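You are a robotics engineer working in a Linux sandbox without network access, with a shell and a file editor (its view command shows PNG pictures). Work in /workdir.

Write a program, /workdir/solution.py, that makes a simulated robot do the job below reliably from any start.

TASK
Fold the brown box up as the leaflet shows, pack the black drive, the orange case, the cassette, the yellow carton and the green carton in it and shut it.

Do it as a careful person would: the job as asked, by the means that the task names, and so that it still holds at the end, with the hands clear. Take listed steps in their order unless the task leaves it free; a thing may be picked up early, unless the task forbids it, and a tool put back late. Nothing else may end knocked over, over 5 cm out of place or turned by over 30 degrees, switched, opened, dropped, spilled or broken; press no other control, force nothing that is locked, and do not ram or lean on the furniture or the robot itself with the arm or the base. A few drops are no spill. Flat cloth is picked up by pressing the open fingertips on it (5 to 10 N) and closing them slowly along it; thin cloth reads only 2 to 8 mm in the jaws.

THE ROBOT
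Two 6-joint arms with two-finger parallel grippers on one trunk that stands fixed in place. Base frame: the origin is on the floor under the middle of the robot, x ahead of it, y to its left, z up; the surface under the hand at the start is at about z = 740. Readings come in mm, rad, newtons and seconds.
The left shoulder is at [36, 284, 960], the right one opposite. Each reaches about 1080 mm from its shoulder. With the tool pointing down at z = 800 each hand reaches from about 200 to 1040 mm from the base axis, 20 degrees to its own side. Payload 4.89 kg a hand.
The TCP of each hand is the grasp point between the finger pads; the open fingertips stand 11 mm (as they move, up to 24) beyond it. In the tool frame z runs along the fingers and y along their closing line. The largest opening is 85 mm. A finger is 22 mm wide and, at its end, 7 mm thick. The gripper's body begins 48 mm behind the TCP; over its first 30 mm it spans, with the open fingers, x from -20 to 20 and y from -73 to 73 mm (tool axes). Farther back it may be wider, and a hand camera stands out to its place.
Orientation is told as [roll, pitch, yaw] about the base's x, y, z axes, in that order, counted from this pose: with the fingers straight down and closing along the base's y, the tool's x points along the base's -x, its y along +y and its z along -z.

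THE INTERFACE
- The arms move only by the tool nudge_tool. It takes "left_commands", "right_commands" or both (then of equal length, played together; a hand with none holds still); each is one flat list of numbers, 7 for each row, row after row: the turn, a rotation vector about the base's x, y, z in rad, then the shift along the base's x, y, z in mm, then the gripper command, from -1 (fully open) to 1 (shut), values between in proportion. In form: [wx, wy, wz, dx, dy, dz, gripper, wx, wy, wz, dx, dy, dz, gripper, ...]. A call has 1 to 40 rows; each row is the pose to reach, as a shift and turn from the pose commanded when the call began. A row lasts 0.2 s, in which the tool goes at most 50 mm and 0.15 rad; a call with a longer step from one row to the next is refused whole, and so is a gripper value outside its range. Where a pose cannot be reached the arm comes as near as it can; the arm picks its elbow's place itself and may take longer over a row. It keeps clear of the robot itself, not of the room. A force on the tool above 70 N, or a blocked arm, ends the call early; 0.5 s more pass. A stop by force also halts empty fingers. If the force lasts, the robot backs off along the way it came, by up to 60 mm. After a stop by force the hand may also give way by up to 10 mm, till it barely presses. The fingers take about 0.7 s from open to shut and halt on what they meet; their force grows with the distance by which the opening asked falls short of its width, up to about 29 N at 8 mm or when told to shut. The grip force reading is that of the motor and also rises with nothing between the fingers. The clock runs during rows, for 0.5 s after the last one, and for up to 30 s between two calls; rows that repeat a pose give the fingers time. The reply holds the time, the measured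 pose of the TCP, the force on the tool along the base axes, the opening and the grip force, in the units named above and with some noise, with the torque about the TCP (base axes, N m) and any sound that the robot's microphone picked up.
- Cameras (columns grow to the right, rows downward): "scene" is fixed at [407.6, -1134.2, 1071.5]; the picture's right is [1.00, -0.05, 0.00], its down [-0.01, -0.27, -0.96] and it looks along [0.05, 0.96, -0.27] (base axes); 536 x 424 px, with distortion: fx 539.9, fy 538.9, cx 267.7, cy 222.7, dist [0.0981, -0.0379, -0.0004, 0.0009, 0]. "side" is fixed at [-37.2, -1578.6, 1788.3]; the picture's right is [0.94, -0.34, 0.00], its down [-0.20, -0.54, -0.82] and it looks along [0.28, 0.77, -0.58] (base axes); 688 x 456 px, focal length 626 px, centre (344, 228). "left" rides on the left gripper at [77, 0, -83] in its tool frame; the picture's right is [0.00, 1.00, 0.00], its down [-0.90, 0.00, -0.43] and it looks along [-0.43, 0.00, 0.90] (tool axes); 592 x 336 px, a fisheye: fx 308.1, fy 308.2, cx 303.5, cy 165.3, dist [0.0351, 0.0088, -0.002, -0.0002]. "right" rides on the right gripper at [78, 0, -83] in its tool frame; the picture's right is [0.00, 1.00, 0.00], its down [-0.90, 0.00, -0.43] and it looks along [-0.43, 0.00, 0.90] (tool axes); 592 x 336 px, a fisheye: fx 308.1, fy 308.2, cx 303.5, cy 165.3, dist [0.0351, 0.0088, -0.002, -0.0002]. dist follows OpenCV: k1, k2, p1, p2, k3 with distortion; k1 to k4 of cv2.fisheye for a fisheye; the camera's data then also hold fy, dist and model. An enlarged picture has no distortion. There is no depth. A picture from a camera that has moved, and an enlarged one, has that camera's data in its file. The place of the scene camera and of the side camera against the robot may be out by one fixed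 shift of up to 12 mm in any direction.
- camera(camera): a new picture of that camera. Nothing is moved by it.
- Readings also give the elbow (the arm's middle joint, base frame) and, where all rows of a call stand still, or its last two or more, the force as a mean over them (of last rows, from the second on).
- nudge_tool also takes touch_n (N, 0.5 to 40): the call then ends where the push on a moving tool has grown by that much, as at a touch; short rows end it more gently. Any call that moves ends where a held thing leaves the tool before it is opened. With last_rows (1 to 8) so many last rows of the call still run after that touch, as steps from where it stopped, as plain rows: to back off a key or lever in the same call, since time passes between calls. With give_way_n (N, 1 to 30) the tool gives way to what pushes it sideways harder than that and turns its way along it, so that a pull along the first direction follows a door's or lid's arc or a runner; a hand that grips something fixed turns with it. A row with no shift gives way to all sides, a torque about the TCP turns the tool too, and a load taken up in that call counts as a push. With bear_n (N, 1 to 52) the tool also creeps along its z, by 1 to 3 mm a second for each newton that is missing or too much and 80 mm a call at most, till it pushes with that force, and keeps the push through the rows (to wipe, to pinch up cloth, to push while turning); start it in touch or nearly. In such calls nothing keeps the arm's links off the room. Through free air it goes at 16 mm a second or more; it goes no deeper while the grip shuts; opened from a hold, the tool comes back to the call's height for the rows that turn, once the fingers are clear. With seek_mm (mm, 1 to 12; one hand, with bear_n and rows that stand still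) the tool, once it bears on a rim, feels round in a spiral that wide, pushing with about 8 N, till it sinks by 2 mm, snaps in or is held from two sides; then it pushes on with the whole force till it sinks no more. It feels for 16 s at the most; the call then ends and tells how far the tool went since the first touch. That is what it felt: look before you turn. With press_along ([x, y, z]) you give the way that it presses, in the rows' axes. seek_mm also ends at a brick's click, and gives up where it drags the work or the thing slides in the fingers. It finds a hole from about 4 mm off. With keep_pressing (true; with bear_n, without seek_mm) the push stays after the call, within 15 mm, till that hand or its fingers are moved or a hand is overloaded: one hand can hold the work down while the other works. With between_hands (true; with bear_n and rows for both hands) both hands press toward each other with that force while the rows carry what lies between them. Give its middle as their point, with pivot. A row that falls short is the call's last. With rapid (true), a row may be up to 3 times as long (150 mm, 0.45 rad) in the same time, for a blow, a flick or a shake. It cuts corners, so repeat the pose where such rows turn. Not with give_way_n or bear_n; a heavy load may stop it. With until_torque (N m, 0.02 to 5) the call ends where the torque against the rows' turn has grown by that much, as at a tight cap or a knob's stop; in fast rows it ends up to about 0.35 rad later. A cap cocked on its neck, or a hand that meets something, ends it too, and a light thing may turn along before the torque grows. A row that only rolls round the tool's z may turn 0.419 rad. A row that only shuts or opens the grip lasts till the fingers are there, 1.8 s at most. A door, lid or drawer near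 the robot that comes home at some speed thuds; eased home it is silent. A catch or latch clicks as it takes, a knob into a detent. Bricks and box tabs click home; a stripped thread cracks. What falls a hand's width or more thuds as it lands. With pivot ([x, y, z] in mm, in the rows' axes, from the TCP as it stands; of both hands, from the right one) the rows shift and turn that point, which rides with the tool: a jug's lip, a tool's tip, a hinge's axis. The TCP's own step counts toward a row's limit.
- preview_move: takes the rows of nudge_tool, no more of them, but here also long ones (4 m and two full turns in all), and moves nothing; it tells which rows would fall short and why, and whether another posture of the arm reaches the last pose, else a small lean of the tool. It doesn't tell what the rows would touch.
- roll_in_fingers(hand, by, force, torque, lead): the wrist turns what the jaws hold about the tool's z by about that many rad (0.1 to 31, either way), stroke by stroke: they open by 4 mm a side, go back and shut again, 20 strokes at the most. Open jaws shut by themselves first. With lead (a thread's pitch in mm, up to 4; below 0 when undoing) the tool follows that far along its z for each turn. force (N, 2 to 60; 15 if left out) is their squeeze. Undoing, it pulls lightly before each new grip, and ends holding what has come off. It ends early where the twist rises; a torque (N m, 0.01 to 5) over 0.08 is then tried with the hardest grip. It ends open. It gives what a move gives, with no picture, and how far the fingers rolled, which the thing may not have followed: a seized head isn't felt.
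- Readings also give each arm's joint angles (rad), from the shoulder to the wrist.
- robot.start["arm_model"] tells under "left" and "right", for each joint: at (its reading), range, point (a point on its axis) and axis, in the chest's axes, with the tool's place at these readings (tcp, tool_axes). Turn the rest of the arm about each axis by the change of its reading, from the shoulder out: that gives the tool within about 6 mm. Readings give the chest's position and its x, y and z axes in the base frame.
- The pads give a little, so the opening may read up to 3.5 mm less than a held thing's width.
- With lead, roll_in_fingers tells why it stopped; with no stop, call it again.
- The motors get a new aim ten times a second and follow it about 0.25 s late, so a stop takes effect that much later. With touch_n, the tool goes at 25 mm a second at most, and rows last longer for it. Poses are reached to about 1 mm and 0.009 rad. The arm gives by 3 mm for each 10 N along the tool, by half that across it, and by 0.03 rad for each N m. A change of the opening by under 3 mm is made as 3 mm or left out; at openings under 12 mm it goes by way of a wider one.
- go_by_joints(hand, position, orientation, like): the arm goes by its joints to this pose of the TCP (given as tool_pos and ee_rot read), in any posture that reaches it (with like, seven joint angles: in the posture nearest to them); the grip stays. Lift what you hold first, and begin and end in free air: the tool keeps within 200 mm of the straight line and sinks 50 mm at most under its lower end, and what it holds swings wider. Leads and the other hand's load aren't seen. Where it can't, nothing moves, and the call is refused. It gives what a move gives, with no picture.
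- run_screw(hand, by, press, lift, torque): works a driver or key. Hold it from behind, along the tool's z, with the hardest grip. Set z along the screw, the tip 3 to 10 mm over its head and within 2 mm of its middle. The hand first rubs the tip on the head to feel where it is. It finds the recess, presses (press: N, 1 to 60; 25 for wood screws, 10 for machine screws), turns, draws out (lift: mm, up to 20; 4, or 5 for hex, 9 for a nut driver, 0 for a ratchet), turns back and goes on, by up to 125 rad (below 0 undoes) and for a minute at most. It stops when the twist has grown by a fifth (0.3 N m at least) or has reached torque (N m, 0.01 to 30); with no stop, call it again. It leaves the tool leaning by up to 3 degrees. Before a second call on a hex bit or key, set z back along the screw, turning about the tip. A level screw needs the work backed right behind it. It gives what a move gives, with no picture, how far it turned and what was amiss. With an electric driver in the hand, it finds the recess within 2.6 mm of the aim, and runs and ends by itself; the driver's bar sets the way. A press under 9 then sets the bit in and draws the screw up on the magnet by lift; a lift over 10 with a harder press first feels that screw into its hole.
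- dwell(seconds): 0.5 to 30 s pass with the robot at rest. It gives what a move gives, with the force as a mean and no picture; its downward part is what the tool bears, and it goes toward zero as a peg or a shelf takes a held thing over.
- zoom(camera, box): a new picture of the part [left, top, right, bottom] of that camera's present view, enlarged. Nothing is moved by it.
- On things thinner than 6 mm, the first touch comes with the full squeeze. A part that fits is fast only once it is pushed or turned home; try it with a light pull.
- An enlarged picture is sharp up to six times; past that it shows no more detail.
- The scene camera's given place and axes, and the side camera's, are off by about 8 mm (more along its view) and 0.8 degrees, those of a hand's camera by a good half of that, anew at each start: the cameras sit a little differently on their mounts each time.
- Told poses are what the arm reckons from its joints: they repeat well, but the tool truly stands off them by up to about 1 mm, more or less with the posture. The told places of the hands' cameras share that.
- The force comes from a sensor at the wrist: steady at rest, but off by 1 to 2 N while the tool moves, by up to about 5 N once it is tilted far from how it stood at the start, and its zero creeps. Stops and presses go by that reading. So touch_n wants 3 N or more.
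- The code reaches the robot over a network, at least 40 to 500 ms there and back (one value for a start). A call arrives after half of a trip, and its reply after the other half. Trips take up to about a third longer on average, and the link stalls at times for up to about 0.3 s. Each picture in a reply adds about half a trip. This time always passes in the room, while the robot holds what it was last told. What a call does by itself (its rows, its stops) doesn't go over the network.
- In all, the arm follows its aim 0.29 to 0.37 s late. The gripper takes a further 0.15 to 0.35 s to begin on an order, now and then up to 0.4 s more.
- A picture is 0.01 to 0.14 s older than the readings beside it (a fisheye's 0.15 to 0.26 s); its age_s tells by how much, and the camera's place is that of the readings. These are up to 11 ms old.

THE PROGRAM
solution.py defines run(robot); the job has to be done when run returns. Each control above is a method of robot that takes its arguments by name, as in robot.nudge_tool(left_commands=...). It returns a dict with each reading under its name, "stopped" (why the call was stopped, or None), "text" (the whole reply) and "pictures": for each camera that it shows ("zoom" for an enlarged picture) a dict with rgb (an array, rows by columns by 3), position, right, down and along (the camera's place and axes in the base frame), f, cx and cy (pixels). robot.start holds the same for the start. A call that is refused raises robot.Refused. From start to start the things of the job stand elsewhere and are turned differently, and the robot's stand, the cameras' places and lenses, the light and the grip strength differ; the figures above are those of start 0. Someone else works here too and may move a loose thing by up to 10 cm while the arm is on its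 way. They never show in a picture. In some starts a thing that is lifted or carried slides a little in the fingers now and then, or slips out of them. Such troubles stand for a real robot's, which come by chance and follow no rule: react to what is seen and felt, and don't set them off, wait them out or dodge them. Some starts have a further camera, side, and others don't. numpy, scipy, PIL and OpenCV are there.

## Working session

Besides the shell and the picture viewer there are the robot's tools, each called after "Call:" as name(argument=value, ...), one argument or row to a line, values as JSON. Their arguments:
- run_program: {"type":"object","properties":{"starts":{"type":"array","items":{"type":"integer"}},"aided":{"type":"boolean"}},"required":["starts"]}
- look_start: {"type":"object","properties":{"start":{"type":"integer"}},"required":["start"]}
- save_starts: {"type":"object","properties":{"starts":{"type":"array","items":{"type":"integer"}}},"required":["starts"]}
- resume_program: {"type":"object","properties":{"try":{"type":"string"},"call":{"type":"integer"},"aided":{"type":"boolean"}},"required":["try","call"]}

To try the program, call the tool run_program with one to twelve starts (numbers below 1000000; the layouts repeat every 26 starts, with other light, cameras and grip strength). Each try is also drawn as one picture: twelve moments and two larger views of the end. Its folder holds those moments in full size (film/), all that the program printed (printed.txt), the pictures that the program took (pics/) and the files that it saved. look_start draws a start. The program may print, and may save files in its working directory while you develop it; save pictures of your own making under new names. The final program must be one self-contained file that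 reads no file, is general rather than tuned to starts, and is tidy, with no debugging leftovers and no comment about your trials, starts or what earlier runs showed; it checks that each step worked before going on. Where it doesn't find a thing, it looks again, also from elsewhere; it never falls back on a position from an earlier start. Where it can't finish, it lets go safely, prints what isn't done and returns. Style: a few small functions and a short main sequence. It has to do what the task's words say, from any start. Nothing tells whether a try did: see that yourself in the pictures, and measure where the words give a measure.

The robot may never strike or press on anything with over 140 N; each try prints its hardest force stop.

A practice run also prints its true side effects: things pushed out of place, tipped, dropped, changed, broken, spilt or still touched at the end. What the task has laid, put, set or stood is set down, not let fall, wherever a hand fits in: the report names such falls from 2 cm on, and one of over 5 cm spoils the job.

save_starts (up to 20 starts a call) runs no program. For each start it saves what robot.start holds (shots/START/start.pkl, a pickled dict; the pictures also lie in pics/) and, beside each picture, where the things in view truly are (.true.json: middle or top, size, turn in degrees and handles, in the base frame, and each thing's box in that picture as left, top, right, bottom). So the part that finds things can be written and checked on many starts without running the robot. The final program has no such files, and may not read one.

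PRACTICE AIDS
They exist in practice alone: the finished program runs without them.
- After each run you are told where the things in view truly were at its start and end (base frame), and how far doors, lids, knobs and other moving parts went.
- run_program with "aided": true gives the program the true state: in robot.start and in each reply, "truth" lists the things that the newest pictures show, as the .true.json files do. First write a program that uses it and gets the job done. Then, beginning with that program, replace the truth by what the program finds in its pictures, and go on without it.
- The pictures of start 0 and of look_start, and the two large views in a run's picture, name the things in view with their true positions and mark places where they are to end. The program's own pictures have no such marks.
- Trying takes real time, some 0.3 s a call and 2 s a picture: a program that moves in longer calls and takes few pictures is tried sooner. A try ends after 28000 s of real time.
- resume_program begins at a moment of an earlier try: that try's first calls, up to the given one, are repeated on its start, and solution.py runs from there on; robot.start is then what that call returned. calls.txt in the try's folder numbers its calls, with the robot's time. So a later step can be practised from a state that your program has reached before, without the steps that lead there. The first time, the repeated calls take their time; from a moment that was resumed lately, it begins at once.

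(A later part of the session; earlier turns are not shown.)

```bash
cd /workdir; cat dev/vision.py
```

```text
# ---------------------------------------------------------------- the box's shape

T = 1.4  # half the card's thickness


def mirrored(*half):
    return [*half, *((-x, y) for x, y in half[::-1])]


# Each panel: its parent, a point of its crease, the way it points when flat, and its outline on the flat blank.
PANELS = {
    'base': (None, (0, 0), Y, mirrored((96.5, -86.5), (96.5, 86.5))),
    'front': ('base', (0, 86.5), Y, mirrored((98, 86.5), (98, 137.6))),
    'rim': ('front', (0, 137.6), Y, mirrored((94, 137.6), (94, 144.3))),
    'inner': ('rim', (0, 144.3), Y, mirrored((94, 144.3), (91, 194), (70, 194), (70, 197), (36, 197), (36, 194))),
    'back': ('base', (0, -86.5), -Y, mirrored((96, -86.5), (96, -138))),
    'lid': ('back', (0, -138), -Y, mirrored((92, -138), (92, -301))),
    'flap': ('lid', (0, -301), -Y, mirrored((88, -301), (76, -343.5))),
}
for s in (-1, 1):
    PANELS['side', s] = 'base', (s * 96.5, 0), s * X, vec((96.5, -83), (147.5, -83), (147.5, 83), (96.5, 83)) * (s, 1)
    PANELS['wing', s] = 'lid', (s * 92, 0), s * X, vec(
        (92, -143), (103, -146), (114, -156), (125, -172), (135, -192), (135, -278), (92, -295)) * (s, 1)
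    for e in (-1, 1):
        PANELS['ear', s, e] = ('side', s), (0, e * 83), e * Y, vec(
            (99.5, 83), (146, 83), (146, 121), (135.5, 142), (99.5, 142)) * (s, e)


def ring(corners, step):
    """The outline through these corners, with a point every `step` or so."""
    corners = np.array(corners, float)
    return np.concatenate([np.linspace(a, b, int(np.linalg.norm(b - a) / step) + 1, endpoint=False)
                           for a, b in zip(corners, np.roll(corners, -1, 0))])


RINGS = {name: ring([(x, y, T) for x, y in panel[3]], 8) for name, panel in PANELS.items()}


def box_faces(frame, folds):
    """The outline of each panel in the room, for these crease angles."""
    place = {None: (frame.R, frame.o)}
    for name, (parent, crease, way, _) in PANELS.items():
        (R, t), o, Q = place[parent], vec(*crease, T), turn(vec(way[1], -way[0], 0), folds.get(name, 0))
        place[name] = R @ Q, R @ (o - Q @ o) + t
    return [RINGS[name] @ place[name][0].T + place[name][1] for name in PANELS]


class Box(Frame):
    """The box's frame, and the angle of each crease that has been bent."""

    def __init__(self, x, y, yaw):
        super().__init__(x, y, yaw)
        self.folds = {}

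    def faces(self, folds=()):
        return box_faces(self, {**self.folds, **dict(folds)})


# ---------------------------------------------------------------- seeing

class View:
    """A picture from a hand's camera; `mount` corrects the told place of the camera (mm and degrees)."""

    def __init__(self, picture, mount):
        self.data, self.mount = picture, mount
        self.told = np.array([picture['right'], picture['down'], picture['along']])
        self.rgb = cv2.GaussianBlur(picture['rgb'].astype(np.float32), (0, 0), 0.8)
        red, _, blue = cv2.split(self.rgb)
        self.warm, self.light = (red - blue) / (red + blue + 15), self.rgb.mean(2)

    def project(self, points):
        c = self.data
        q = ((points - c['position']) @ self.told.T - self.mount[:3]) @ turn(self.mount[3:], 1)
        r = np.hypot(q[..., 0], q[..., 1]) + 1e-9
        a = np.minimum(np.arctan2(r, q[..., 2]), 1.7)
        s = a * np.polyval([*c['dist'][::-1], 1], a * a) / r
        return q[..., :2] * s[..., None] * (c['f'], c['fy']) + (c['cx'], c['cy'])

    def cover(self, faces, scale=1):
        mask = np.zeros(np.multiply(self.light.shape, scale), np.uint8)
        for face in faces:
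            cv2.fillPoly(mask, [np.round(((self.project(face) + 0.5) * scale - 0.5) * 16).astype(np.int32)], 1, shift=4)
        return mask

    def own_fingers(self):
        """The part of the picture that the shut gripper hides."""
        row, col = np.indices(self.light.shape) / len(self.light)
        return (row > 0.73) | (row > 0.53) & (abs(col - col.mean()) < 0.22)

    def white(self):
        """The table's colour in this picture."""
        bright = self.light > 0.6 * np.percentile(self.light, 92)
        pale = bright & (self.warm < np.percentile(self.warm[bright], 10) + 0.09)
        return np.median(self.rgb[pale & (self.light >= np.median(self.light[pale]))], 0)

    def cardness(self):
        """Per pixel: 1 on card, -1 on pale things, NaN on dark ones such as the fingers."""
        white = self.white()
        warm = self.warm - (white[0] - white[2]) / (white[0] + white[2] + 15)
        card = np.percentile(np.r_[warm[(warm > 0.1) & (warm < 0.4)], 0.22], 35)
        likeness = np.clip(2 * warm / card - 1, -1.2, 1.2).astype(np.float32)
        return np.where((self.light < 0.4 * white.mean()) & (likeness < 0), np.nan, likeness)

    def likeness(self, colour):
        """Per pixel: about 1 where it has this colour (shares of red, green and blue; None for black), else -1."""
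        rgb = self.rgb / self.white()
        tint = (rgb + 0.02) / (rgb + 0.02).sum(2, keepdims=True) - 1 / 3
        if colour is None:
            match = 0.5 - 2.2 * np.log(rgb.max(2) / 0.42 + 0.02) - 10 * np.maximum(0, np.linalg.norm(tint, axis=2) - 0.05)
        else:
            way = vec(*colour) - 1 / 3
            match = (tint @ way - 1.5 * np.linalg.norm(np.cross(tint, way), axis=2)) / (way @ way)
        return np.clip(2 * match - 1, -2, 2).astype(np.float32)


def pick(image, uv, outside=np.nan):
    uv = uv.astype(np.float32)
    return cv2.remap(image, uv[..., 0], uv[..., 1], cv2.INTER_LINEAR, borderValue=outside)


def look(rig, h, place=None, cam=-X, tilt=0):
    """A picture with the hand's camera at `place`, on the side `cam` of the fingers and tilted towards them."""
    if place is not None:
        R = leaning(cam, tilt - 25.5)
        rig.travel(h, Pose(place - R @ vec(77, 0, -83), R, 0), rest=2)
    return View(rig.robot.camera(camera=h)['pictures'][h], rig.mount[h])


def level(z, mm):
    """A grid of points at the height z over the whole table; its rows run along x."""
    return np.dstack(np.broadcast_arrays(np.arange(100, 900, mm)[:, None], np.arange(-800, 500, mm), z))


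def search(view, likeness, stencil, z, mm, yaws):
    """Where on the level z a stencil fits best: its score, and x, y and yaw."""
    grid, half = level(z, mm), len(stencil) // 2
    plan, found = np.pad(np.nan_to_num(pick(likeness, view.project(grid))), half), []
    for yaw in yaws:
        turned = cv2.warpAffine(stencil, cv2.getRotationMatrix2D((half, half), yaw, 1), stencil.shape)
        score = cv2.matchTemplate(plan, turned, cv2.TM_CCORR)
        found.append((score.max(), (*grid.reshape(-1, 3)[score.argmax(), :2], yaw)))
    return max(found)


def midpoints(faces):
    return np.concatenate([(face + np.roll(face, -1, 0)) / 2 for face in faces])


def silhouette(view, faces, likeness, reach):
    """The model's outline points that are in sight, their normals, and where an edge is seen near each (or NaN)."""
    uv = view.project(midpoints(faces))
    way = np.concatenate([np.roll(p, -1, 0) - p for p in map(view.project, faces)])
    length = np.linalg.norm(way, axis=1)
    normal = way[:, ::-1] * (1, -1) / (length[:, None] + 1e-9)

    def across(px):
        return uv[:, None] + np.reshape(px, (-1, 1)) * normal[:, None]

    covered = pick(view.cover(faces, 3), across([-4, -1.2, 1.2, 4]) * 3 + 1, 1) > 0
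    plus, minus = covered[:, 0] & ~covered[:, 2:].any(1), covered[:, 3] & ~covered[:, :2].any(1)
    normal[minus] *= -1
    px = np.arange(-reach - 3, reach + 3.1, 0.5)
    windows = np.lib.stride_tricks.sliding_window_view(pick(likeness, across(px)), 13, 1)
    drop = windows @ np.r_[np.ones(6), 0, -np.ones(6)] / 12
    shown = np.flatnonzero((plus | minus) & (length > 1.5) & np.isfinite(drop[:, 2 * reach]))
    px, drop = px[6:-6], np.nan_to_num(drop)
    best = drop.max(1, keepdims=True)
    peak = np.maximum(drop - 0.8 * best, 0) * (abs(px - px[drop.argmax(1), None]) < 2.1) + 1e-9
    offset = np.where(best[:, 0] > 0.35, peak @ px / peak.sum(1), np.nan)
    return shown, normal[shown], (uv + normal * offset[:, None])[shown]


def fit(views, likeness, model, start, spread, reaches=(12, 7, 4, 3)):
    """Adjust the parameters of `model` till its outline lies on the edges seen; also gives the share that does."""
    start, spread = np.array(start, float), np.array(spread, float)
    p = start
    for reach in reaches:
        matches = [silhouette(v, model(p), like, reach) for v, like in zip(views, likeness)]

        def misses(q):
            points = midpoints(model(q))
            return np.nan_to_num(np.concatenate(
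                [((v.project(points[i]) - seen) * n).sum(1) for v, (i, n, seen) in zip(views, matches)]), nan=99)

        for _ in range(3):
            miss = misses(p)
            J = np.column_stack([(misses(p + d) - miss) / 0.01 for d in np.diag(0.01 * spread)])
            weighted = J.T * 0.3 / (1 + (4 * miss / reach) ** 2)
            p = p - spread * np.linalg.solve(weighted @ J + np.eye(len(p)), weighted @ miss + (p - start) / spread)
    miss = abs(misses(p))
    return p, (miss < 2).sum() / max(len(miss), 25)


def spot_box(view, folds):
    """Search the whole picture for the box."""
    mask = np.zeros((151, 151), np.float32)
    for face in box_faces(Frame(0, 0, 0), folds):
        cv2.fillPoly(mask, [np.round(face[:, 1::-1] / 5 + 75).astype(np.int32)], 1)
    stencil = (1.5 * mask - 0.5 * cv2.dilate(mask, np.ones((7, 7)))) / mask.sum()
    return search(view, view.cardness(), stencil, TABLE + 20 * bool(folds), 5, range(-90, 90, 3))


def track_box(view, B, watch):
    """Update the box's frame and creases from a picture; those in `watch` may stand at any angle."""
    likeness = view.cardness()
    folds, weight = dict(B.folds), np.nan_to_num(likeness)
    for name in watch:
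        folds[name] = max(range(0, 106, 5), key=lambda a: (view.cover(box_faces(B, {**folds, name: a})) * weight).sum())
    p, share = fit([view], [likeness], lambda p: box_faces(Frame(*p[:3]), dict(zip(folds, p[3:]))),
                   [*B.o[:2], B.yaw, *folds.values()], [5, 5, 2] + [15 if name in watch else 2 for name in folds])
    if share > 0.55:
        B.place(*p[:3])
        B.folds.update(zip(folds, p[3:]))
    return share > 0.55


def see(rig, B, h, place, cam, tilt=0, watch=()):
    """Look at the box from `place` (box frame); if it isn't where it was, search for it from higher up."""
    if track_box(look(rig, h, B.world(place), B.R @ cam, tilt), B, watch):
        return
    for x in (20, 100, -40):
        view = look(rig, h, B.world((x, place[1], 430)), -X)
        if track_box(view, B, watch):
            return
        moved = Box(*spot_box(view, B.folds)[1])
        moved.folds = B.folds
        if track_box(view, moved, watch):
            return B.place(*moved.o[:2], moved.yaw)
    raise Unfinished('the box is not to be seen')
```

```bash
cd /workdir; cat dev/fold.py
```

```text
# ---------------------------------------------------------------- getting ready

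def park(rig, B, h):
    rig.travel(h, B.pose(330 * OWN_SIDE[h] + vec(0, 0, 290), leaning(unit(OWN_SIDE[h] - X), 0)))


def survey(rig):
    """Find the flat blank, and use views of it from several sides to correct the hand cameras' places."""
    for h in HANDS:
        rig.lift(h, 60)
    rig.travel('left', Pose(vec(480, 280, TABLE + 330), leaning(-X, 0), 0))
    for x, y in ((490, -280), (620, -280), (400, -280), (490, -450), (490, -100)):
        views = [look(rig, 'right', vec(x, y, TABLE + 450))]
        score, place = spot_box(views[0], {})
        if score > 0.6:
            break
    else:
        raise Unfinished('the flat box is not to be seen')
    B = Box(*place)
    for h, plan in (('right', ((0, 0, 55, 0), (60, -70, 0, 0), (0, -210, -90, 0))),
                    ('left', ((-45, -10, -55, 22), (-70, 70, 0, 20), (0, 140, 90, 16)))):
        for x, y, side, tilt in plan:
            views.append(look(rig, h, B.world((x, y, 310)), B.R @ turn(Z, -side) @ -X, tilt))
        park(rig, B, h)

    def model(p):
        rig.mount['left'][:], rig.mount['right'][:] = p[3:9], p[9:]
        return box_faces(Frame(*p[:3]), {})

    p, share = fit(views[1:], [v.cardness() for v in views[1:]], model, [*place] + [0] * 12,
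                   [15, 15, 4] + [4, 4, 4, 0.5, 0.5, 0.5] * 2, (16, 10, 6, 4, 3))
    B.place(*p[:3])
    return B, views, share


def map_room(B, views):
    """A function that tells how far points on the table lie from the nearest thing other than the box."""
    grid, taken = level(TABLE, 3), False
    for view in views:
        rough = cv2.morphologyEx(view.light, cv2.MORPH_GRADIENT, np.ones((3, 3))) / view.white().mean()
        rough[view.own_fingers() | (cv2.dilate(view.cover(B.faces()), np.ones((11, 11))) > 0)] = 0
        taken = taken | (pick(rough, view.project(grid), 0) > 0.12)
    distance = 3 * cv2.distanceTransform(np.uint8(~taken), cv2.DIST_L2, 5)
    return lambda points: pick(distance, (points - grid[0, 0])[None, :, 1::-1] / 3, 0)[0]


def best_place(B, room, fingers, work):
    """The nearest place for the box with room round it and at `fingers`, and each hand's `work` in its reach."""
    outline = B.local(np.concatenate(B.faces()))[:, :2]
    points = [*outline[(outline[:, 0] > -50) | (outline[:, 1] > 100)],
              *(p + vec(*d) for p in fingers for d in itertools.product((-6, 0, 6), repeat=2))]
    points, work = np.array(points) @ (X, Y), {h: np.array(work[h]) @ (X, Y) for h in HANDS}
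    start = vec(*B.o[:2], B.yaw)

    def cost(p):
        F = Frame(*p)
        crowding = 2 * np.maximum(0, 9 - room(F.world(points)))
        faults = np.concatenate([crowding, *(strain(h, F.world(work[h])) for h in HANDS)])
        return faults @ faults + np.linalg.norm((p - start) * (1, 1, 3))

    def descend(p):
        for _ in range(60):
            p = min(p + steps, key=cost)
        return p

    steps = np.array(list(itertools.product((0, -3, 3), (0, -3, 3), (0, -1, 1) if B.folds else (0,))))
    return Frame(*min(descend(start), descend(start + (0, 70 if B.folds else 0, 0)), key=cost))


def slide(rig, B, goal):
    """Drag the flat blank under the fingertips, or the box by its front wall."""
    def on_wall(frame, gap):
        return frame.pose(vec(0, 82.5, 25), leaning(-X, 0)).shifted(0, gap)

    if B.folds:
        rig.travel('left', on_wall(B, 50))
        rig.move('left', on_wall(B, 0), rest=2)
        rig.move('left', on_wall(goal, 0), speed=70)
        rig.move('left', on_wall(goal, 50), rest=2)
    else:
        rig.travel('left', B.pose(vec(0, 50, 8), leaning(-X, 0), 85))
        rig.bear('left', 9, -Z, 8)
        rig.move('left', rig.aim['left'].shifted(1.2 * (goal.o - B.o)), speed=30, bear_n=9)
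    rig.lift('left', 50)
    B.place(*goal.o[:2], goal.yaw)


def make_room(rig, B, room, fingers, **work):
    for _ in range(3):
        goal = best_place(B, room, fingers, work)
        if np.linalg.norm(goal.world((0, -200, 0)) - B.world((0, -200, 0))) < 5:
            return
        park(rig, B, 'right')
        slide(rig, B, goal)
        see(rig, B, 'left', (-30, 30, 300), -X, 12)


# ---------------------------------------------------------------- folding

class Crease:
    """A fold line through (x, y) on the blank, whose panel points along `out` when flat."""

    def __init__(self, x, y, out):
        self.o, self.out = vec(x, y, T), out

    def along(self, deg):
        return self.out * np.cos(np.radians(deg)) + Z * np.sin(np.radians(deg))

    def at(self, deg, r, off=0.0):
        """The point r from the crease on the panel folded by `deg`, and `off` beyond its outer face's side."""
        return self.o + r * self.along(deg) + off * self.along(deg - 90)


FRONT, RIM, BACK, FLAP = Crease(0, 86.5, Y), Crease(0, 141, Y), Crease(0, -86.5, -Y), Crease(0, -301, -Y)


def until(rig, h, what, act, done, tries=3):
    """Do `act` till `done` confirms it."""
    for _ in range(tries):
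        try:
            act()
        except Snag:
            rig.lift(h, 60)
        if done():
            return
    raise Unfinished(what)


def hold(rig, B, h, y, lean=20, check=lambda: None):
    """Pin the card to the table with shut fingers, so that it can't slide; again if `check` finds it elsewhere."""
    for _ in range(3):
        was = B.o
        rig.travel(h, B.pose(vec(0, y, 7), leaning(OWN_SIDE[h], lean), at=(11, 0, 0)))
        rig.bear(h, 35, -Z, 6, keep_pressing=True)
        check()
        if np.linalg.norm(B.o - was) < 12:
            return
        rig.lift(h)


def pad(B, c, cam, p, lean, gap):
    """The pose with the tip of the outer finger's pad at p, facing the crease; the wrist leans outwards."""
    R = axes(-c.along(90 - lean), cam)
    return B.pose(p, R, gap, at=(0, np.sign(R[:, 1] @ c.out) * gap / 2, 0))


def prise(rig, B, h, c, width, cam):
    """Press a pad against a flat panel's edge and swing the edge up along its arc; True if the edge came along."""
    def outside(z):
        return pad(B, c, cam, c.at(0, width + 7) + (z - T) * Z, 3, 85)

    rig.travel(h, outside(4), rest=2)
    free = rig.force(h)
    rig.move(h, outside(-2.5), speed=8, rest=3)
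    rig.move(h, rig.aim[h].shifted(Z * 0.3 * ((rig.force(h) - free)[2] - 1.5)))
    rig.bear(h, 16, B.R @ -c.out, 12)
    start, r = rig.aim[h], width - 4.5
    rig.move(h, *[start.shifted(B.R @ (c.at(a, r) - c.at(0, r))) for a in range(5, 71, 5)], speed=35, rest=2)
    carried = np.linalg.norm(rig.force(h) - free) > 3.5
    rig.move(h, rig.aim[h].shifted(B.R @ (c.at(40, width + 12) - c.at(70, r))), speed=60)
    rig.resync(h)
    return carried


def push_over(rig, B, h, c, width, cam, angle):
    """Push a raised panel almost flat the other way, so that it springs back no further than upright."""
    def on(a):
        p = c.at(a, width, T) - 9 * c.along(75) if a < 75 else c.at(a, width - 9, T)
        return pad(B, c, cam, p, np.interp(a, (25, 105), (2, 15)), 60)

    first = on(max(21, angle - 12)).shifted(B.R @ c.out * 6)
    rig.move(h, first.shifted(Z * 15), first, speed=100)
    rig.move(h, *map(on, np.linspace(max(25, angle - 8), 163, 16)), speed=70, rest=24)
    rig.move(h, *map(on, np.linspace(163, 70, 6)), speed=120)


def stand_up(rig, B, h, name, c, width, cam, check):
    """Crease a panel so that it stands upright by itself; `check` looks at the box and gives the panel's angle."""
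    def act():
        angle = B.folds.get(name, 0)
        if angle > 15:
            rig.travel(h, pad(B, c, cam, c.at(0, width + 8) + 70 * Z, 2, 60))
        elif not any(prise(rig, B, h, c, width, cam) for _ in range(2)):
            return
        push_over(rig, B, h, c, width, cam, max(angle, 33))

    until(rig, h, f'the {name} does not stand', act, lambda: check() > 80, 4)


def fold_sides(rig, B):
    def check(*watch):
        see(rig, B, 'right', (0, -190, 300), -Y, 14, watch)
        return B.folds[watch[0]] if watch else None

    hold(rig, B, 'left', 60, 20, check)
    for s in (1, -1):
        B.folds.update({('ear', s, e): -25 for e in (-1, 1)})
        stand_up(rig, B, 'right', ('side', s), Crease(96.5 * s, -15, s * X), 51, -Y, lambda: check(('side', s)))
    rig.lift('left')


def fold_ears(rig, B, h):
    """Sweep each ear at this hand's end inwards, then squeeze it towards its side wall to set the crease."""
    end = int(OWN_SIDE[h][1])

    def sweep(s):
        def at(x, y, gap, z=22):
            return B.pose(vec(s * x, end * y, z), leaning(OWN_SIDE[h], 0), gap)

        rig.travel(h, at(152, 124, 0))
        rig.move(h, at(100, 124, 0), at(80, 118, 0), at(66, 109, 0), speed=70)
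        rig.move(h, at(94, 109, 56), speed=40, rest=1)
        rig.move(h, at(94, 56, 56), speed=70)
        rig.move(h, at(86.5, 56, 25), speed=20, rest=26)
        rig.move(h, at(94, 66, 56), at(94, 112, 56), at(94, 118, 56, 100), speed=120)

    def turned_in(name):
        see(rig, B, h, (0, end * 190, 300), OWN_SIDE[h], 14, [name])
        if B.folds[name] > 15:
            B.folds[name] = 88
        return B.folds[name] > 15

    for s in (1, -1):
        until(rig, h, 'an ear does not stay in', lambda: sweep(s), lambda: turned_in(('ear', s, end)))


def roll_in(rig, B):
    """Scoop the front wall upright and close the fingers on it, turning the inner wall down inside it."""
    def outer(y, z, lean, gap=85):
        return pad(B, FRONT, -X, vec(-10, y, z), lean, gap)

    def inner(y, z, lean):
        return outer(88, z - (88 - y) * np.tan(np.radians(lean)), lean, (88 - y) / np.cos(np.radians(lean)))

    rig.travel('left', outer(165, 70, 25), outer(150, 35, 25), outer(135, 10, 25))
    rig.move('left', outer(118, 22, 25), outer(106, 33, 28), outer(88, 39, 30), speed=70)
    for y, z, lean in ((43, 65, 30), (48, 49, 20), (54, 37, 10), (63, 27, 3), (71, 22, 0), (78.5, 21, 0)):
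        rig.move('left', inner(y, z, lean), speed=30, rest=1)


def lock_tabs(rig, B):
    """Press on the doubled wall, which the left hand holds upright, till its tabs snap into the base."""
    R = leaning(-Y, 22)
    rig.lift('right', 70)
    rig.move('right', B.pose(vec(76, 40, 85), R), B.pose(vec(76, 83, 75), R), B.pose(vec(76, 83, 66), R), speed=100)
    for force in (20, 35, 48):
        rig.bear('right', force, -Z, 8, keep_pressing=True)
    rig.move('left', rig.aim['left'].shifted(0, 30), rest=5)
    rig.lift('right', 30)
    rig.move('right', B.pose(vec(60, -20, 120), R), B.pose(vec(0, -120, 140), R))
    rig.lift('left', 100)


def fold_front(rig, B):
    def check(*watch):
        see(rig, B, 'left', (0, 120, 300), -X, 8, watch)

    def inner_bend():
        check('inner')
        return B.folds['inner'] + B.folds['rim']

    def raised():
        check('front')
        return B.folds['front'] > 15

    def roll():
        hold(rig, B, 'right', -45)
        roll_in(rig, B)
        lock_tabs(rig, B)

    def locked():
        B.folds.update(rim=90, inner=90)
        check('front')
        return B.folds['front'] > 72

    rig.travel('left', B.pose(vec(0, 170, 150), leaning(Y, 0)))
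    hold(rig, B, 'right', -45, 20, check)
    fold_ears(rig, B, 'left')
    B.folds['rim'] = 12
    stand_up(rig, B, 'left', 'inner', RIM, 53, -X, inner_bend)
    until(rig, 'left', 'the front wall does not rise', lambda: prise(rig, B, 'left', FRONT, 58.5, -X), raised, 4)
    rig.lift('right')
    until(rig, 'left', 'the front wall does not lock', roll, locked)


def raise_lid(rig, B):
    """Pinch the raised flap and swing the lid up, to crease the back wall; then let the lid down to rest."""
    def pinch(a, lean, gap=0):
        return B.pose(BACK.at(a, 213) + 18.6 * BACK.along(90 + lean), axes(-BACK.along(90 + lean), -X), gap)

    def behind(y, z, gap):
        return pad(B, FLAP, -X, vec(0, y, z), 0, gap)

    rig.travel('right', behind(-350, 10, 50))
    rig.move('right', behind(-332, 16, 50), behind(-318, 20, 40), behind(-302.5, 20, 30), speed=70)
    rig.move('right', pinch(0, 0), speed=40, rest=4)
    rig.move('right', *[pinch(a, a * 0.45) for a in range(6, 73, 6)], speed=120, rest=15)
    rig.move('right', *[pinch(a, a - 40) for a in (60, 45, 34)], speed=120)
    rig.move('right', pinch(34, -6, 50), speed=40, rest=3)
    rig.lift('right', 60)


def fold_back(rig, B, room):
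    def check(*watch):
        see(rig, B, 'right', (20, -225, 320), -X, 0, watch)
        return B.folds[watch[0]] if watch else None

    def fold_wing(s):
        hold(rig, B, 'left', -155, 20, check)
        stand_up(rig, B, 'right', ('wing', s), Crease(92 * s, -245, s * X), 43, -Y, lambda: check(('wing', s)))

    make_room(rig, B, room, [(156, -124), (154, -245), (-85, 105), (85, 105)], left=[(0, -72)], right=[(-152, -124), (0, -310)])
    hold(rig, B, 'left', 45, 10, check)
    fold_ears(rig, B, 'right')
    rig.travel('right', B.pose(vec(0, -330, 200), leaning(-Y, 0)))
    rig.lift('left')
    fold_wing(1)
    rig.lift('left')
    make_room(rig, B, room, [(0, -362), (-85, 105), (85, 105)], left=[(0, -72), (60, -55)], right=[(-116, -245), (-20, -380)])
    fold_wing(-1)
    until(rig, 'right', 'the flap does not rise', lambda: prise(rig, B, 'right', FLAP, 42, -X), lambda: check('flap') > 18, 4)
    rig.lift('left')
    hold(rig, B, 'left', 55, 12)
    B.folds.update(flap=48, lid=0)
    until(rig, 'right', 'the lid does not rise', lambda: raise_lid(rig, B), lambda: check('back') > 15)
    rig.lift('left')
    park(rig, B, 'right')


def fold(rig, B, room):
    make_room(rig, B, room, [(166, -15), (0, 214)], left=[(-130, 124), (152, 124), (94, 56)], right=[(-128, -15)])
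    fold_sides(rig, B)
    fold_front(rig, B)
    fold_back(rig, B, room)
```

```bash
cd /workdir; cat dev/pack.py; cat dev/close.py; cat dev/main.py; cat dev/dbg.py
```

```text
# ---------------------------------------------------------------- packing

class Thing:
    """Something to pack: its size, its colour, its place in the box (x, y, yaw) and the axis it is gripped along."""

    def __init__(self, name, size, colour, slot, grip):
        self.name, self.size, self.colour, self.slot, self.grip = name, vec(*size), colour, slot, grip
        self.width = self.size @ grip

    def faces(self, frame):
        foot = vec((-1, -1, 0), (1, -1, 0), (1, 1, 0), (-1, 1, 0)) * self.size / 2
        top = foot + self.size * Z
        sides = [(foot[i - 1], foot[i], top[i], top[i - 1]) for i in range(4)]
        return [frame.world(ring(face, 5)) for face in (top, *sides)]

    def grasp(self, frame, lean):
        """The pose of the hand that holds it when it stands at this frame."""
        cam = np.cross(self.grip, Z)
        cam *= np.sign(frame.R @ cam @ (Y - X))
        return frame.pose(Z * (self.size[2] - 12 + 0.19 * abs(lean)), leaning(cam, lean), self.width)

    def stencil(self, mm):
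        """Positive on the border of its top, negative on the white label and just outside."""
        x, y = abs(np.mgrid[-22:23, -22:23]) * mm
        out = np.maximum(x - self.size[0] / 2, y - self.size[1] / 2)
        zones = (out < 0) & (out > -6), (out > 6) & (out < 14), (y < 5) & (out < -11)
        return sum(w * zone / zone.sum() for w, zone in zip((0.5, -0.35, -0.15), zones)).astype(np.float32)


THINGS = (
    Thing('black drive', (78, 46, 17), None, (-45, 13, 0), Y),
    Thing('orange case', (54, 40, 17), (0.55, 0.30, 0.15), (-36, -45, 90), Y),
    Thing('cassette', (72, 50, 17), (0.18, 0.27, 0.55), (43, -2, 0), Y),
    Thing('yellow carton', (68, 27, 27), (0.47, 0.40, 0.13), (35, -52, 0), X),
    Thing('green carton', (68, 27, 27), (0.27, 0.48, 0.25), (35, 51, 0), X),
)


def spot_thing(view, thing):
    """The thing's frame if the picture shows it."""
    likeness = view.likeness(thing.colour)
    score, place = search(view, cv2.dilate(likeness.clip(-1, 1), None), thing.stencil(2.5),
                          TABLE + 3 + thing.size[2], 2.5, range(0, 180, 6))
    p, share = fit([view], [likeness], lambda p: thing.faces(Frame(*p)), [*place, TABLE + 3.5], [4, 4, 5, 0.5], (7, 4, 3))
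    below = np.linalg.norm(p[:2] - view.data['position'][:2]) < 280
    return Frame(*p) if below and score > 0.58 and share > 0.55 else None


def find(rig, thing, near):
    """Look for the thing round the point `near`, then from above each part of the table."""
    for x, y in (near[:2], (470, 190), (470, 50), (470, -90), (470, -230), (400, 300)):
        at = spot_thing(look(rig, 'left', vec(max(x, 380), y + 100, TABLE + 310), Y, 25), thing)
        if at:
            return at
    raise Unfinished(f'the {thing.name} is not to be seen')


def holding(rig, thing):
    return abs(rig.now['left_finger_gap'] - thing.width) < 6


def take(rig, thing, at):
    """Look again from close above, then grip the thing; gives where it stood and the hand's lean, or None."""
    def wrist(lean):
        pose = thing.grasp(at, lean)
        return pose.p - 242 * pose.R[:, 2]

    lean = min((0, 8, -8, 16, -16, 24, -24), key=lambda a: strain('left', wrist(a)))
    rig.travel('left', thing.grasp(at, lean).shifted(Z * 110, 85), rest=2)
    at = spot_thing(look(rig, 'left'), thing)
    if at is None:
        return None
    pose = thing.grasp(at, lean).shifted(0, thing.width + 12)
    rig.move('left', pose.above(TABLE + 110), pose.shifted(Z * 33))
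    rig.move('left', pose, speed=25, touch_n=5)
    if rig.aim['left'].p[2] < pose.p[2] + 5:
        rig.move('left', rig.aim['left'].shifted(0, thing.width - 12), rest=2)
        rig.lift('left', 25)
    return (at, lean) if holding(rig, thing) and rig.aim['left'].gap < thing.width else None


def lower(rig, thing, frame, lean):
    """Carry the thing to the frame and lower it till it stands; True unless it met something on the way down."""
    pose = thing.grasp(frame, lean).shifted(0, rig.aim['left'].gap)
    rig.travel('left', pose.shifted(Z * 62), clear=100, speed=160, rest=1)
    if holding(rig, thing):
        rig.move('left', pose, speed=25, touch_n=5)
    return rig.aim['left'].p[2] < pose.p[2] + 6


def pack(rig, B, thing, near):
    """Put the thing in its place in the box, looking for it first round `near`; gives where it was found."""
    first = None
    for _ in range(6):
        at = find(rig, thing, near)
        first = first or at
        x, y, yaw = thing.slot
        slot = Frame(*B.world((x, y, 0))[:2], B.yaw + yaw, TABLE + 2 * T)
        if np.linalg.norm(at.o - slot.o) < 8 and abs((at.yaw - slot.yaw + 90) % 180 - 90) < 8:
            return first.o
        near, held = at.o, take(rig, thing, at)
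        if held and lower(rig, thing, slot, held[1]):
            near = slot.o
        elif held and holding(rig, thing):
            lower(rig, thing, *held)
        rig.move('left', rig.aim['left'].shifted(0, max(thing.width + 8, rig.aim['left'].gap)), rest=2)
        rig.lift('left', 70)
    raise Unfinished(f'the {thing.name} is not in its place')


def pack_all(rig, B):
    near = B.world((0, 300, 0))
    for thing in THINGS:
        see(rig, B, 'left', (-30, 30, 300), -X, 12)
        near = pack(rig, B, thing, near)

# ---------------------------------------------------------------- shutting

def lid_at(wall, bend, r, off=T):
    """The point r along the lid's outer face, with the back wall and the lid at these angles."""
    return BACK.at(wall, 51.5) + r * BACK.along(wall + bend) + off * BACK.along(wall + bend - 90)


def back_up(rig, B, h, x, z, lean):
    """Stand the shut fingers against the wall at this hand's end, so that the box can't slide that way."""
    def at(y, height):
        return B.pose(x * X + y * OWN_SIDE[h] + height * Z, leaning(OWN_SIDE[h], lean), at=(-11, 0, 0))

    rig.move(h, at(115, 110), at(100, z))
    rig.move(h, at(88.5, z), speed=30)


def bring_lid(rig, B):
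    """Push the lid from behind, up and over, till it stands 20 degrees ajar; the right hand keeps it there."""
    def on_lid(wall, bend, lean):
        return B.pose(lid_at(wall, bend, 140) + 55 * X, leaning(-Y, lean), at=(-11, 0, 0))

    rig.travel('left', B.pose(vec(55, 120, 140), leaning(Y, 25)))
    back_up(rig, B, 'left', 55, 35, 25)
    under = on_lid(12, 0, 45)
    rig.travel('right', under.shifted(B.R @ vec(0, -90, 130)), under.shifted(B.R @ vec(0, -60, 60)), under, clear=220)
    rig.move('right', *[on_lid(*step) for step in ((25, 0, 45), (40, 0, 45), (55, 0, 45), (70, 0, 40), (80, 0, 35), (90, 0, 30),
                                                   (90, 15, 30), (90, 30, 28), (90, 40, 26), (90, 50, 25))], speed=120)
    rig.move('left', rig.aim['left'].shifted(B.R @ vec(0, 60, 40)), B.pose(vec(-35, 150, 150), leaning(-X, 0), 85))
    rig.move('right', on_lid(90, 60, 25), on_lid(90, 70, 25), speed=80)
    B.folds.update(back=90, lid=69)


def tuck_flap(rig, B):
    """With one left finger on the lid, bend the flap in with the other and lower both behind the front wall."""
    def straddle(ajar, outer, r=106):
        span = outer - lid_at(90, 90 - ajar, r)
        gap = min(85, np.linalg.norm(span))
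        return B.pose(outer - 35 * X, axes(np.cross(span, X), -X), gap, at=(0, gap / 2, 0))

    first = straddle(20, vec(0, 112, 92), 120)
    rig.move('left', first.shifted(Z * 40), first, speed=100)
    rig.move('right', rig.aim['right'].shifted(B.R @ vec(0, -20, 40)))
    back_up(rig, B, 'right', -35, 40, 15)
    hinge = lid_at(90, 70, 163, 0)
    rig.move('left', *[straddle(20, hinge + 43.6 * FRONT.along(-a)) for a in (46, 56, 66, 78, 90)], speed=40, rest=2)
    for ajar in (16, 12, 8):
        rig.move('left', straddle(ajar, vec(0, 77.6 - 0.35 * ajar, 61)), speed=30, rest=1)
    rig.move('left', straddle(8, vec(0, 95, 66)), speed=30, rest=1)
    rig.lift('left', 40)


def press_lid(rig, B):
    rig.move('left', B.pose(vec(0, 55, 110), leaning(-X, 0)), rest=2)
    rig.move('left', B.pose(vec(0, 55, 53), leaning(-X, 0)), speed=30, rest=5)
    rig.lift('left', 80)


def shut(rig, B):
    def act():
        bring_lid(rig, B)
        track_box(look(rig, 'left', B.world((-70, 120, 260)), B.R @ -X, 12), B, ())
        tuck_flap(rig, B)
        press_lid(rig, B)
        rig.move('right', rig.aim['right'].shifted(B.R @ vec(0, -40, 0)), speed=60)
        park(rig, B, 'right')

    def closed():
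        B.folds.update(flap=88, lid=91)
        see(rig, B, 'left', (-130, 20, 260), -X, 25, ('lid',))
        return B.folds['lid'] > 85

    see(rig, B, 'left', (-30, 30, 300), -X, 12)
    until(rig, 'left', 'the lid does not stay shut', act, closed, 1)

def run(robot):
    rig = Rig(robot)
    try:
        B, views, _ = survey(rig)
        fold(rig, B, map_room(B, views))
        pack_all(rig, B)
        shut(rig, B)
        park(rig, B, 'left')
    except (Unfinished, Snag, robot.Refused) as trouble:
        print('Not done:', trouble)

# ---- development hooks
import sys, pickle
np.set_printoptions(precision=1, suppress=True, linewidth=200)
_log = open('log.txt', 'w')
def note(*a):
    print(*a, file=_log); _log.flush()
G = {'truth': [], 'B': None, 'n': 0}
NAMES = {'front wall': 'front', 'wall top': 'rim', 'inner wall': 'inner', 'back wall': 'back', 'lid': 'lid', 'lid flap': 'flap'}
for _s, _w in ((1, 'left'), (-1, 'right')):
    NAMES.update({f'{_w} side': ('side', _s), f'{_w} lid wing': ('wing', _s), f'{_w} front ear': ('ear', _s, 1), f'{_w} back ear': ('ear', _s, -1)})
def short(n):
    return n[:2] if isinstance(n, str) else n[0][0] + ''.join('+' if k > 0 else '-' for k in n[1:])
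def true_folds():
    return {NAMES[t['name'][10:]]: t['now'] for t in G['truth'] if 'now' in t}
def true_thing(name):
    return next((t for t in G['truth'] if t['name'] == name), None)
def compare(B, tag=''):
    G['B'] = B; t, f = true_thing('brown box'), true_folds()
    err = vec(*(B.R.T @ (B.o - t['centre']))[:2], B.yaw - (t['yaw'] % 360 - 180)) if t else '?'
    note(f'  SEE#{G["n"]} {tag} at {B.o[:2]} {B.yaw:.1f} err {err}', ' '.join(f"{short(n)}={a:.0f}/{f.get(n, float('nan')):.0f}" for n, a in B.folds.items()))
class Spy:
    def __init__(self, robot):
        self.robot, self.start, self.Refused = robot, robot.start, robot.Refused
    def __getattr__(self, name):
        def call(**kw):
            r = getattr(self.robot, name)(**kw); G['n'] += 1
            G['truth'] = r.get('truth', G['truth'])
            if r.get('stopped'): note('    STOP', r['stopped'][:150])
            for line in r['text'].split('\n'):
                if 'click' in line or 'thud' in line or 'short by' in line: note('    HEARD', line[:150])
            return r
        return call
_init, _move, _track, _fit = Rig.__init__, Rig.move, track_box, fit
def _new_init(self, robot):
    _init(self, Spy(robot)); G['rig'] = self
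def _new_move(self, h, *a, **k):
    f = sys._getframe(1)
    while f.f_code.co_name in ('travel', 'lift', 'bear', 'look'): f = f.f_back
    try:
        return _move(self, h, *a, **k)
    finally:
        m, B = self.measured(h), G['B'] or Frame(0, 0, 0)
        now = true_folds(); last = G.setdefault('last', {})
        changed = ' '.join(f'{short(n)}={v:.0f}' for n, v in now.items() if abs(v - last.get(n, 0)) > 2.5)
        last.update({n: v for n, v in now.items() if abs(v - last.get(n, 0)) > 2.5})
        off = np.linalg.norm(m.p - self.aim[h].p)
        t = true_thing(G.get('thing'))
        if t and f.f_code.co_name in ('take', 'lower', 'pack'): G['extra'] = f" thing {B.local(vec(*t['centre']))} yaw {(t['yaw'] - 90 - B.yaw + 45) % 180 - 45:.0f} tilt {t['tilt']}"
        note(f"#{G['n']} {self.now['t']:.0f}s {f.f_code.co_name} {h[0].upper()} {B.local(m.p + m.R[:, 2] * tip_len(m.gap))} F{self.force(h) @ B.R} g{m.gap:.0f} {changed}" + (f' OFF {off:.0f}' if off > 7 else '') + G.pop('extra', ''))
        pickle.dump(({k: v.tolist() for k, v in self.mount.items()}, [*B.o[:2], B.yaw], getattr(B, 'folds', {}), {k: v.gap for k, v in self.aim.items()}), open(f'state{G["n"]}.pkl', 'wb')) if G.get('save') and G['B'] else None
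def fit(*a, **k):
    p, G['share'] = _fit(*a, **k)
    return p, G['share']
def track_box(view, B, watch):
    before = ([*B.o[:2], B.yaw], dict(B.folds), watch, view.mount.tolist())
    ok = _track(view, B, watch)
    G.setdefault('tracks', []).append((G['n'], before, true_thing('brown box'), true_folds(), {k: v.tolist() for k, v in G['rig'].mount.items()}, [*B.o[:2], B.yaw], dict(B.folds)))
    pickle.dump(G['tracks'], open('tracks.pkl', 'wb'))
    keep(view, 'box')
    compare(B, f"{G['share']:.2f} {[short(w) for w in watch]}")
    return ok
Rig.__init__, Rig.move = _new_init, _new_move

_spot, _search, _survey = spot_thing, search, survey
def search(*a):
    r = _search(*a); G['score'] = r[0]; return r
def spot_thing(view, thing):
    at = _spot(view, thing); t = true_thing(thing.name); G['thing'] = thing.name
    err = f"err {at.o[:2] - t['centre'][:2]} {(at.yaw - t['yaw'] + 180) % 180 - 90:.1f} z{at.o[2] - t['foot_top_z'][0]:.1f}" if at and t else f"{'NOT FOUND' if not at else ''} true {t and t['centre']}"
    note(f"  SPOT#{G['n']} {thing.name} {G['score']:.2f} {G['share']:.2f} {err}")
    keep(view, f"{thing.name[:3]}")
    return at
def keep(view, tag):
    d = dict(view.data); d['rgb'] = cv2.imencode('.png', d['rgb'])[1]
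    pickle.dump((d, view.mount.copy(), G['truth']), open(f"view{G['n']:03d}_{tag}.pkl", 'wb'))
def survey(rig):
    B, views, share = _survey(rig)
    note('survey', share, rig.mount); compare(B)
    for i, v in enumerate(views): keep(v, f'survey{i}')
    return B, views, share
_best = best_place
def best_place(B, room, fingers, work):
    F = _best(B, room, fingers, work)
    note(f'  PLACE {B.o[:2]} {B.yaw:.0f} -> {F.o[:2]} {F.yaw:.0f} room', room(F.world(np.array(fingers) @ (X, Y))), 'strain', [strain(h, F.world(np.array(work[h]) @ (X, Y))) for h in HANDS])
    return F
```

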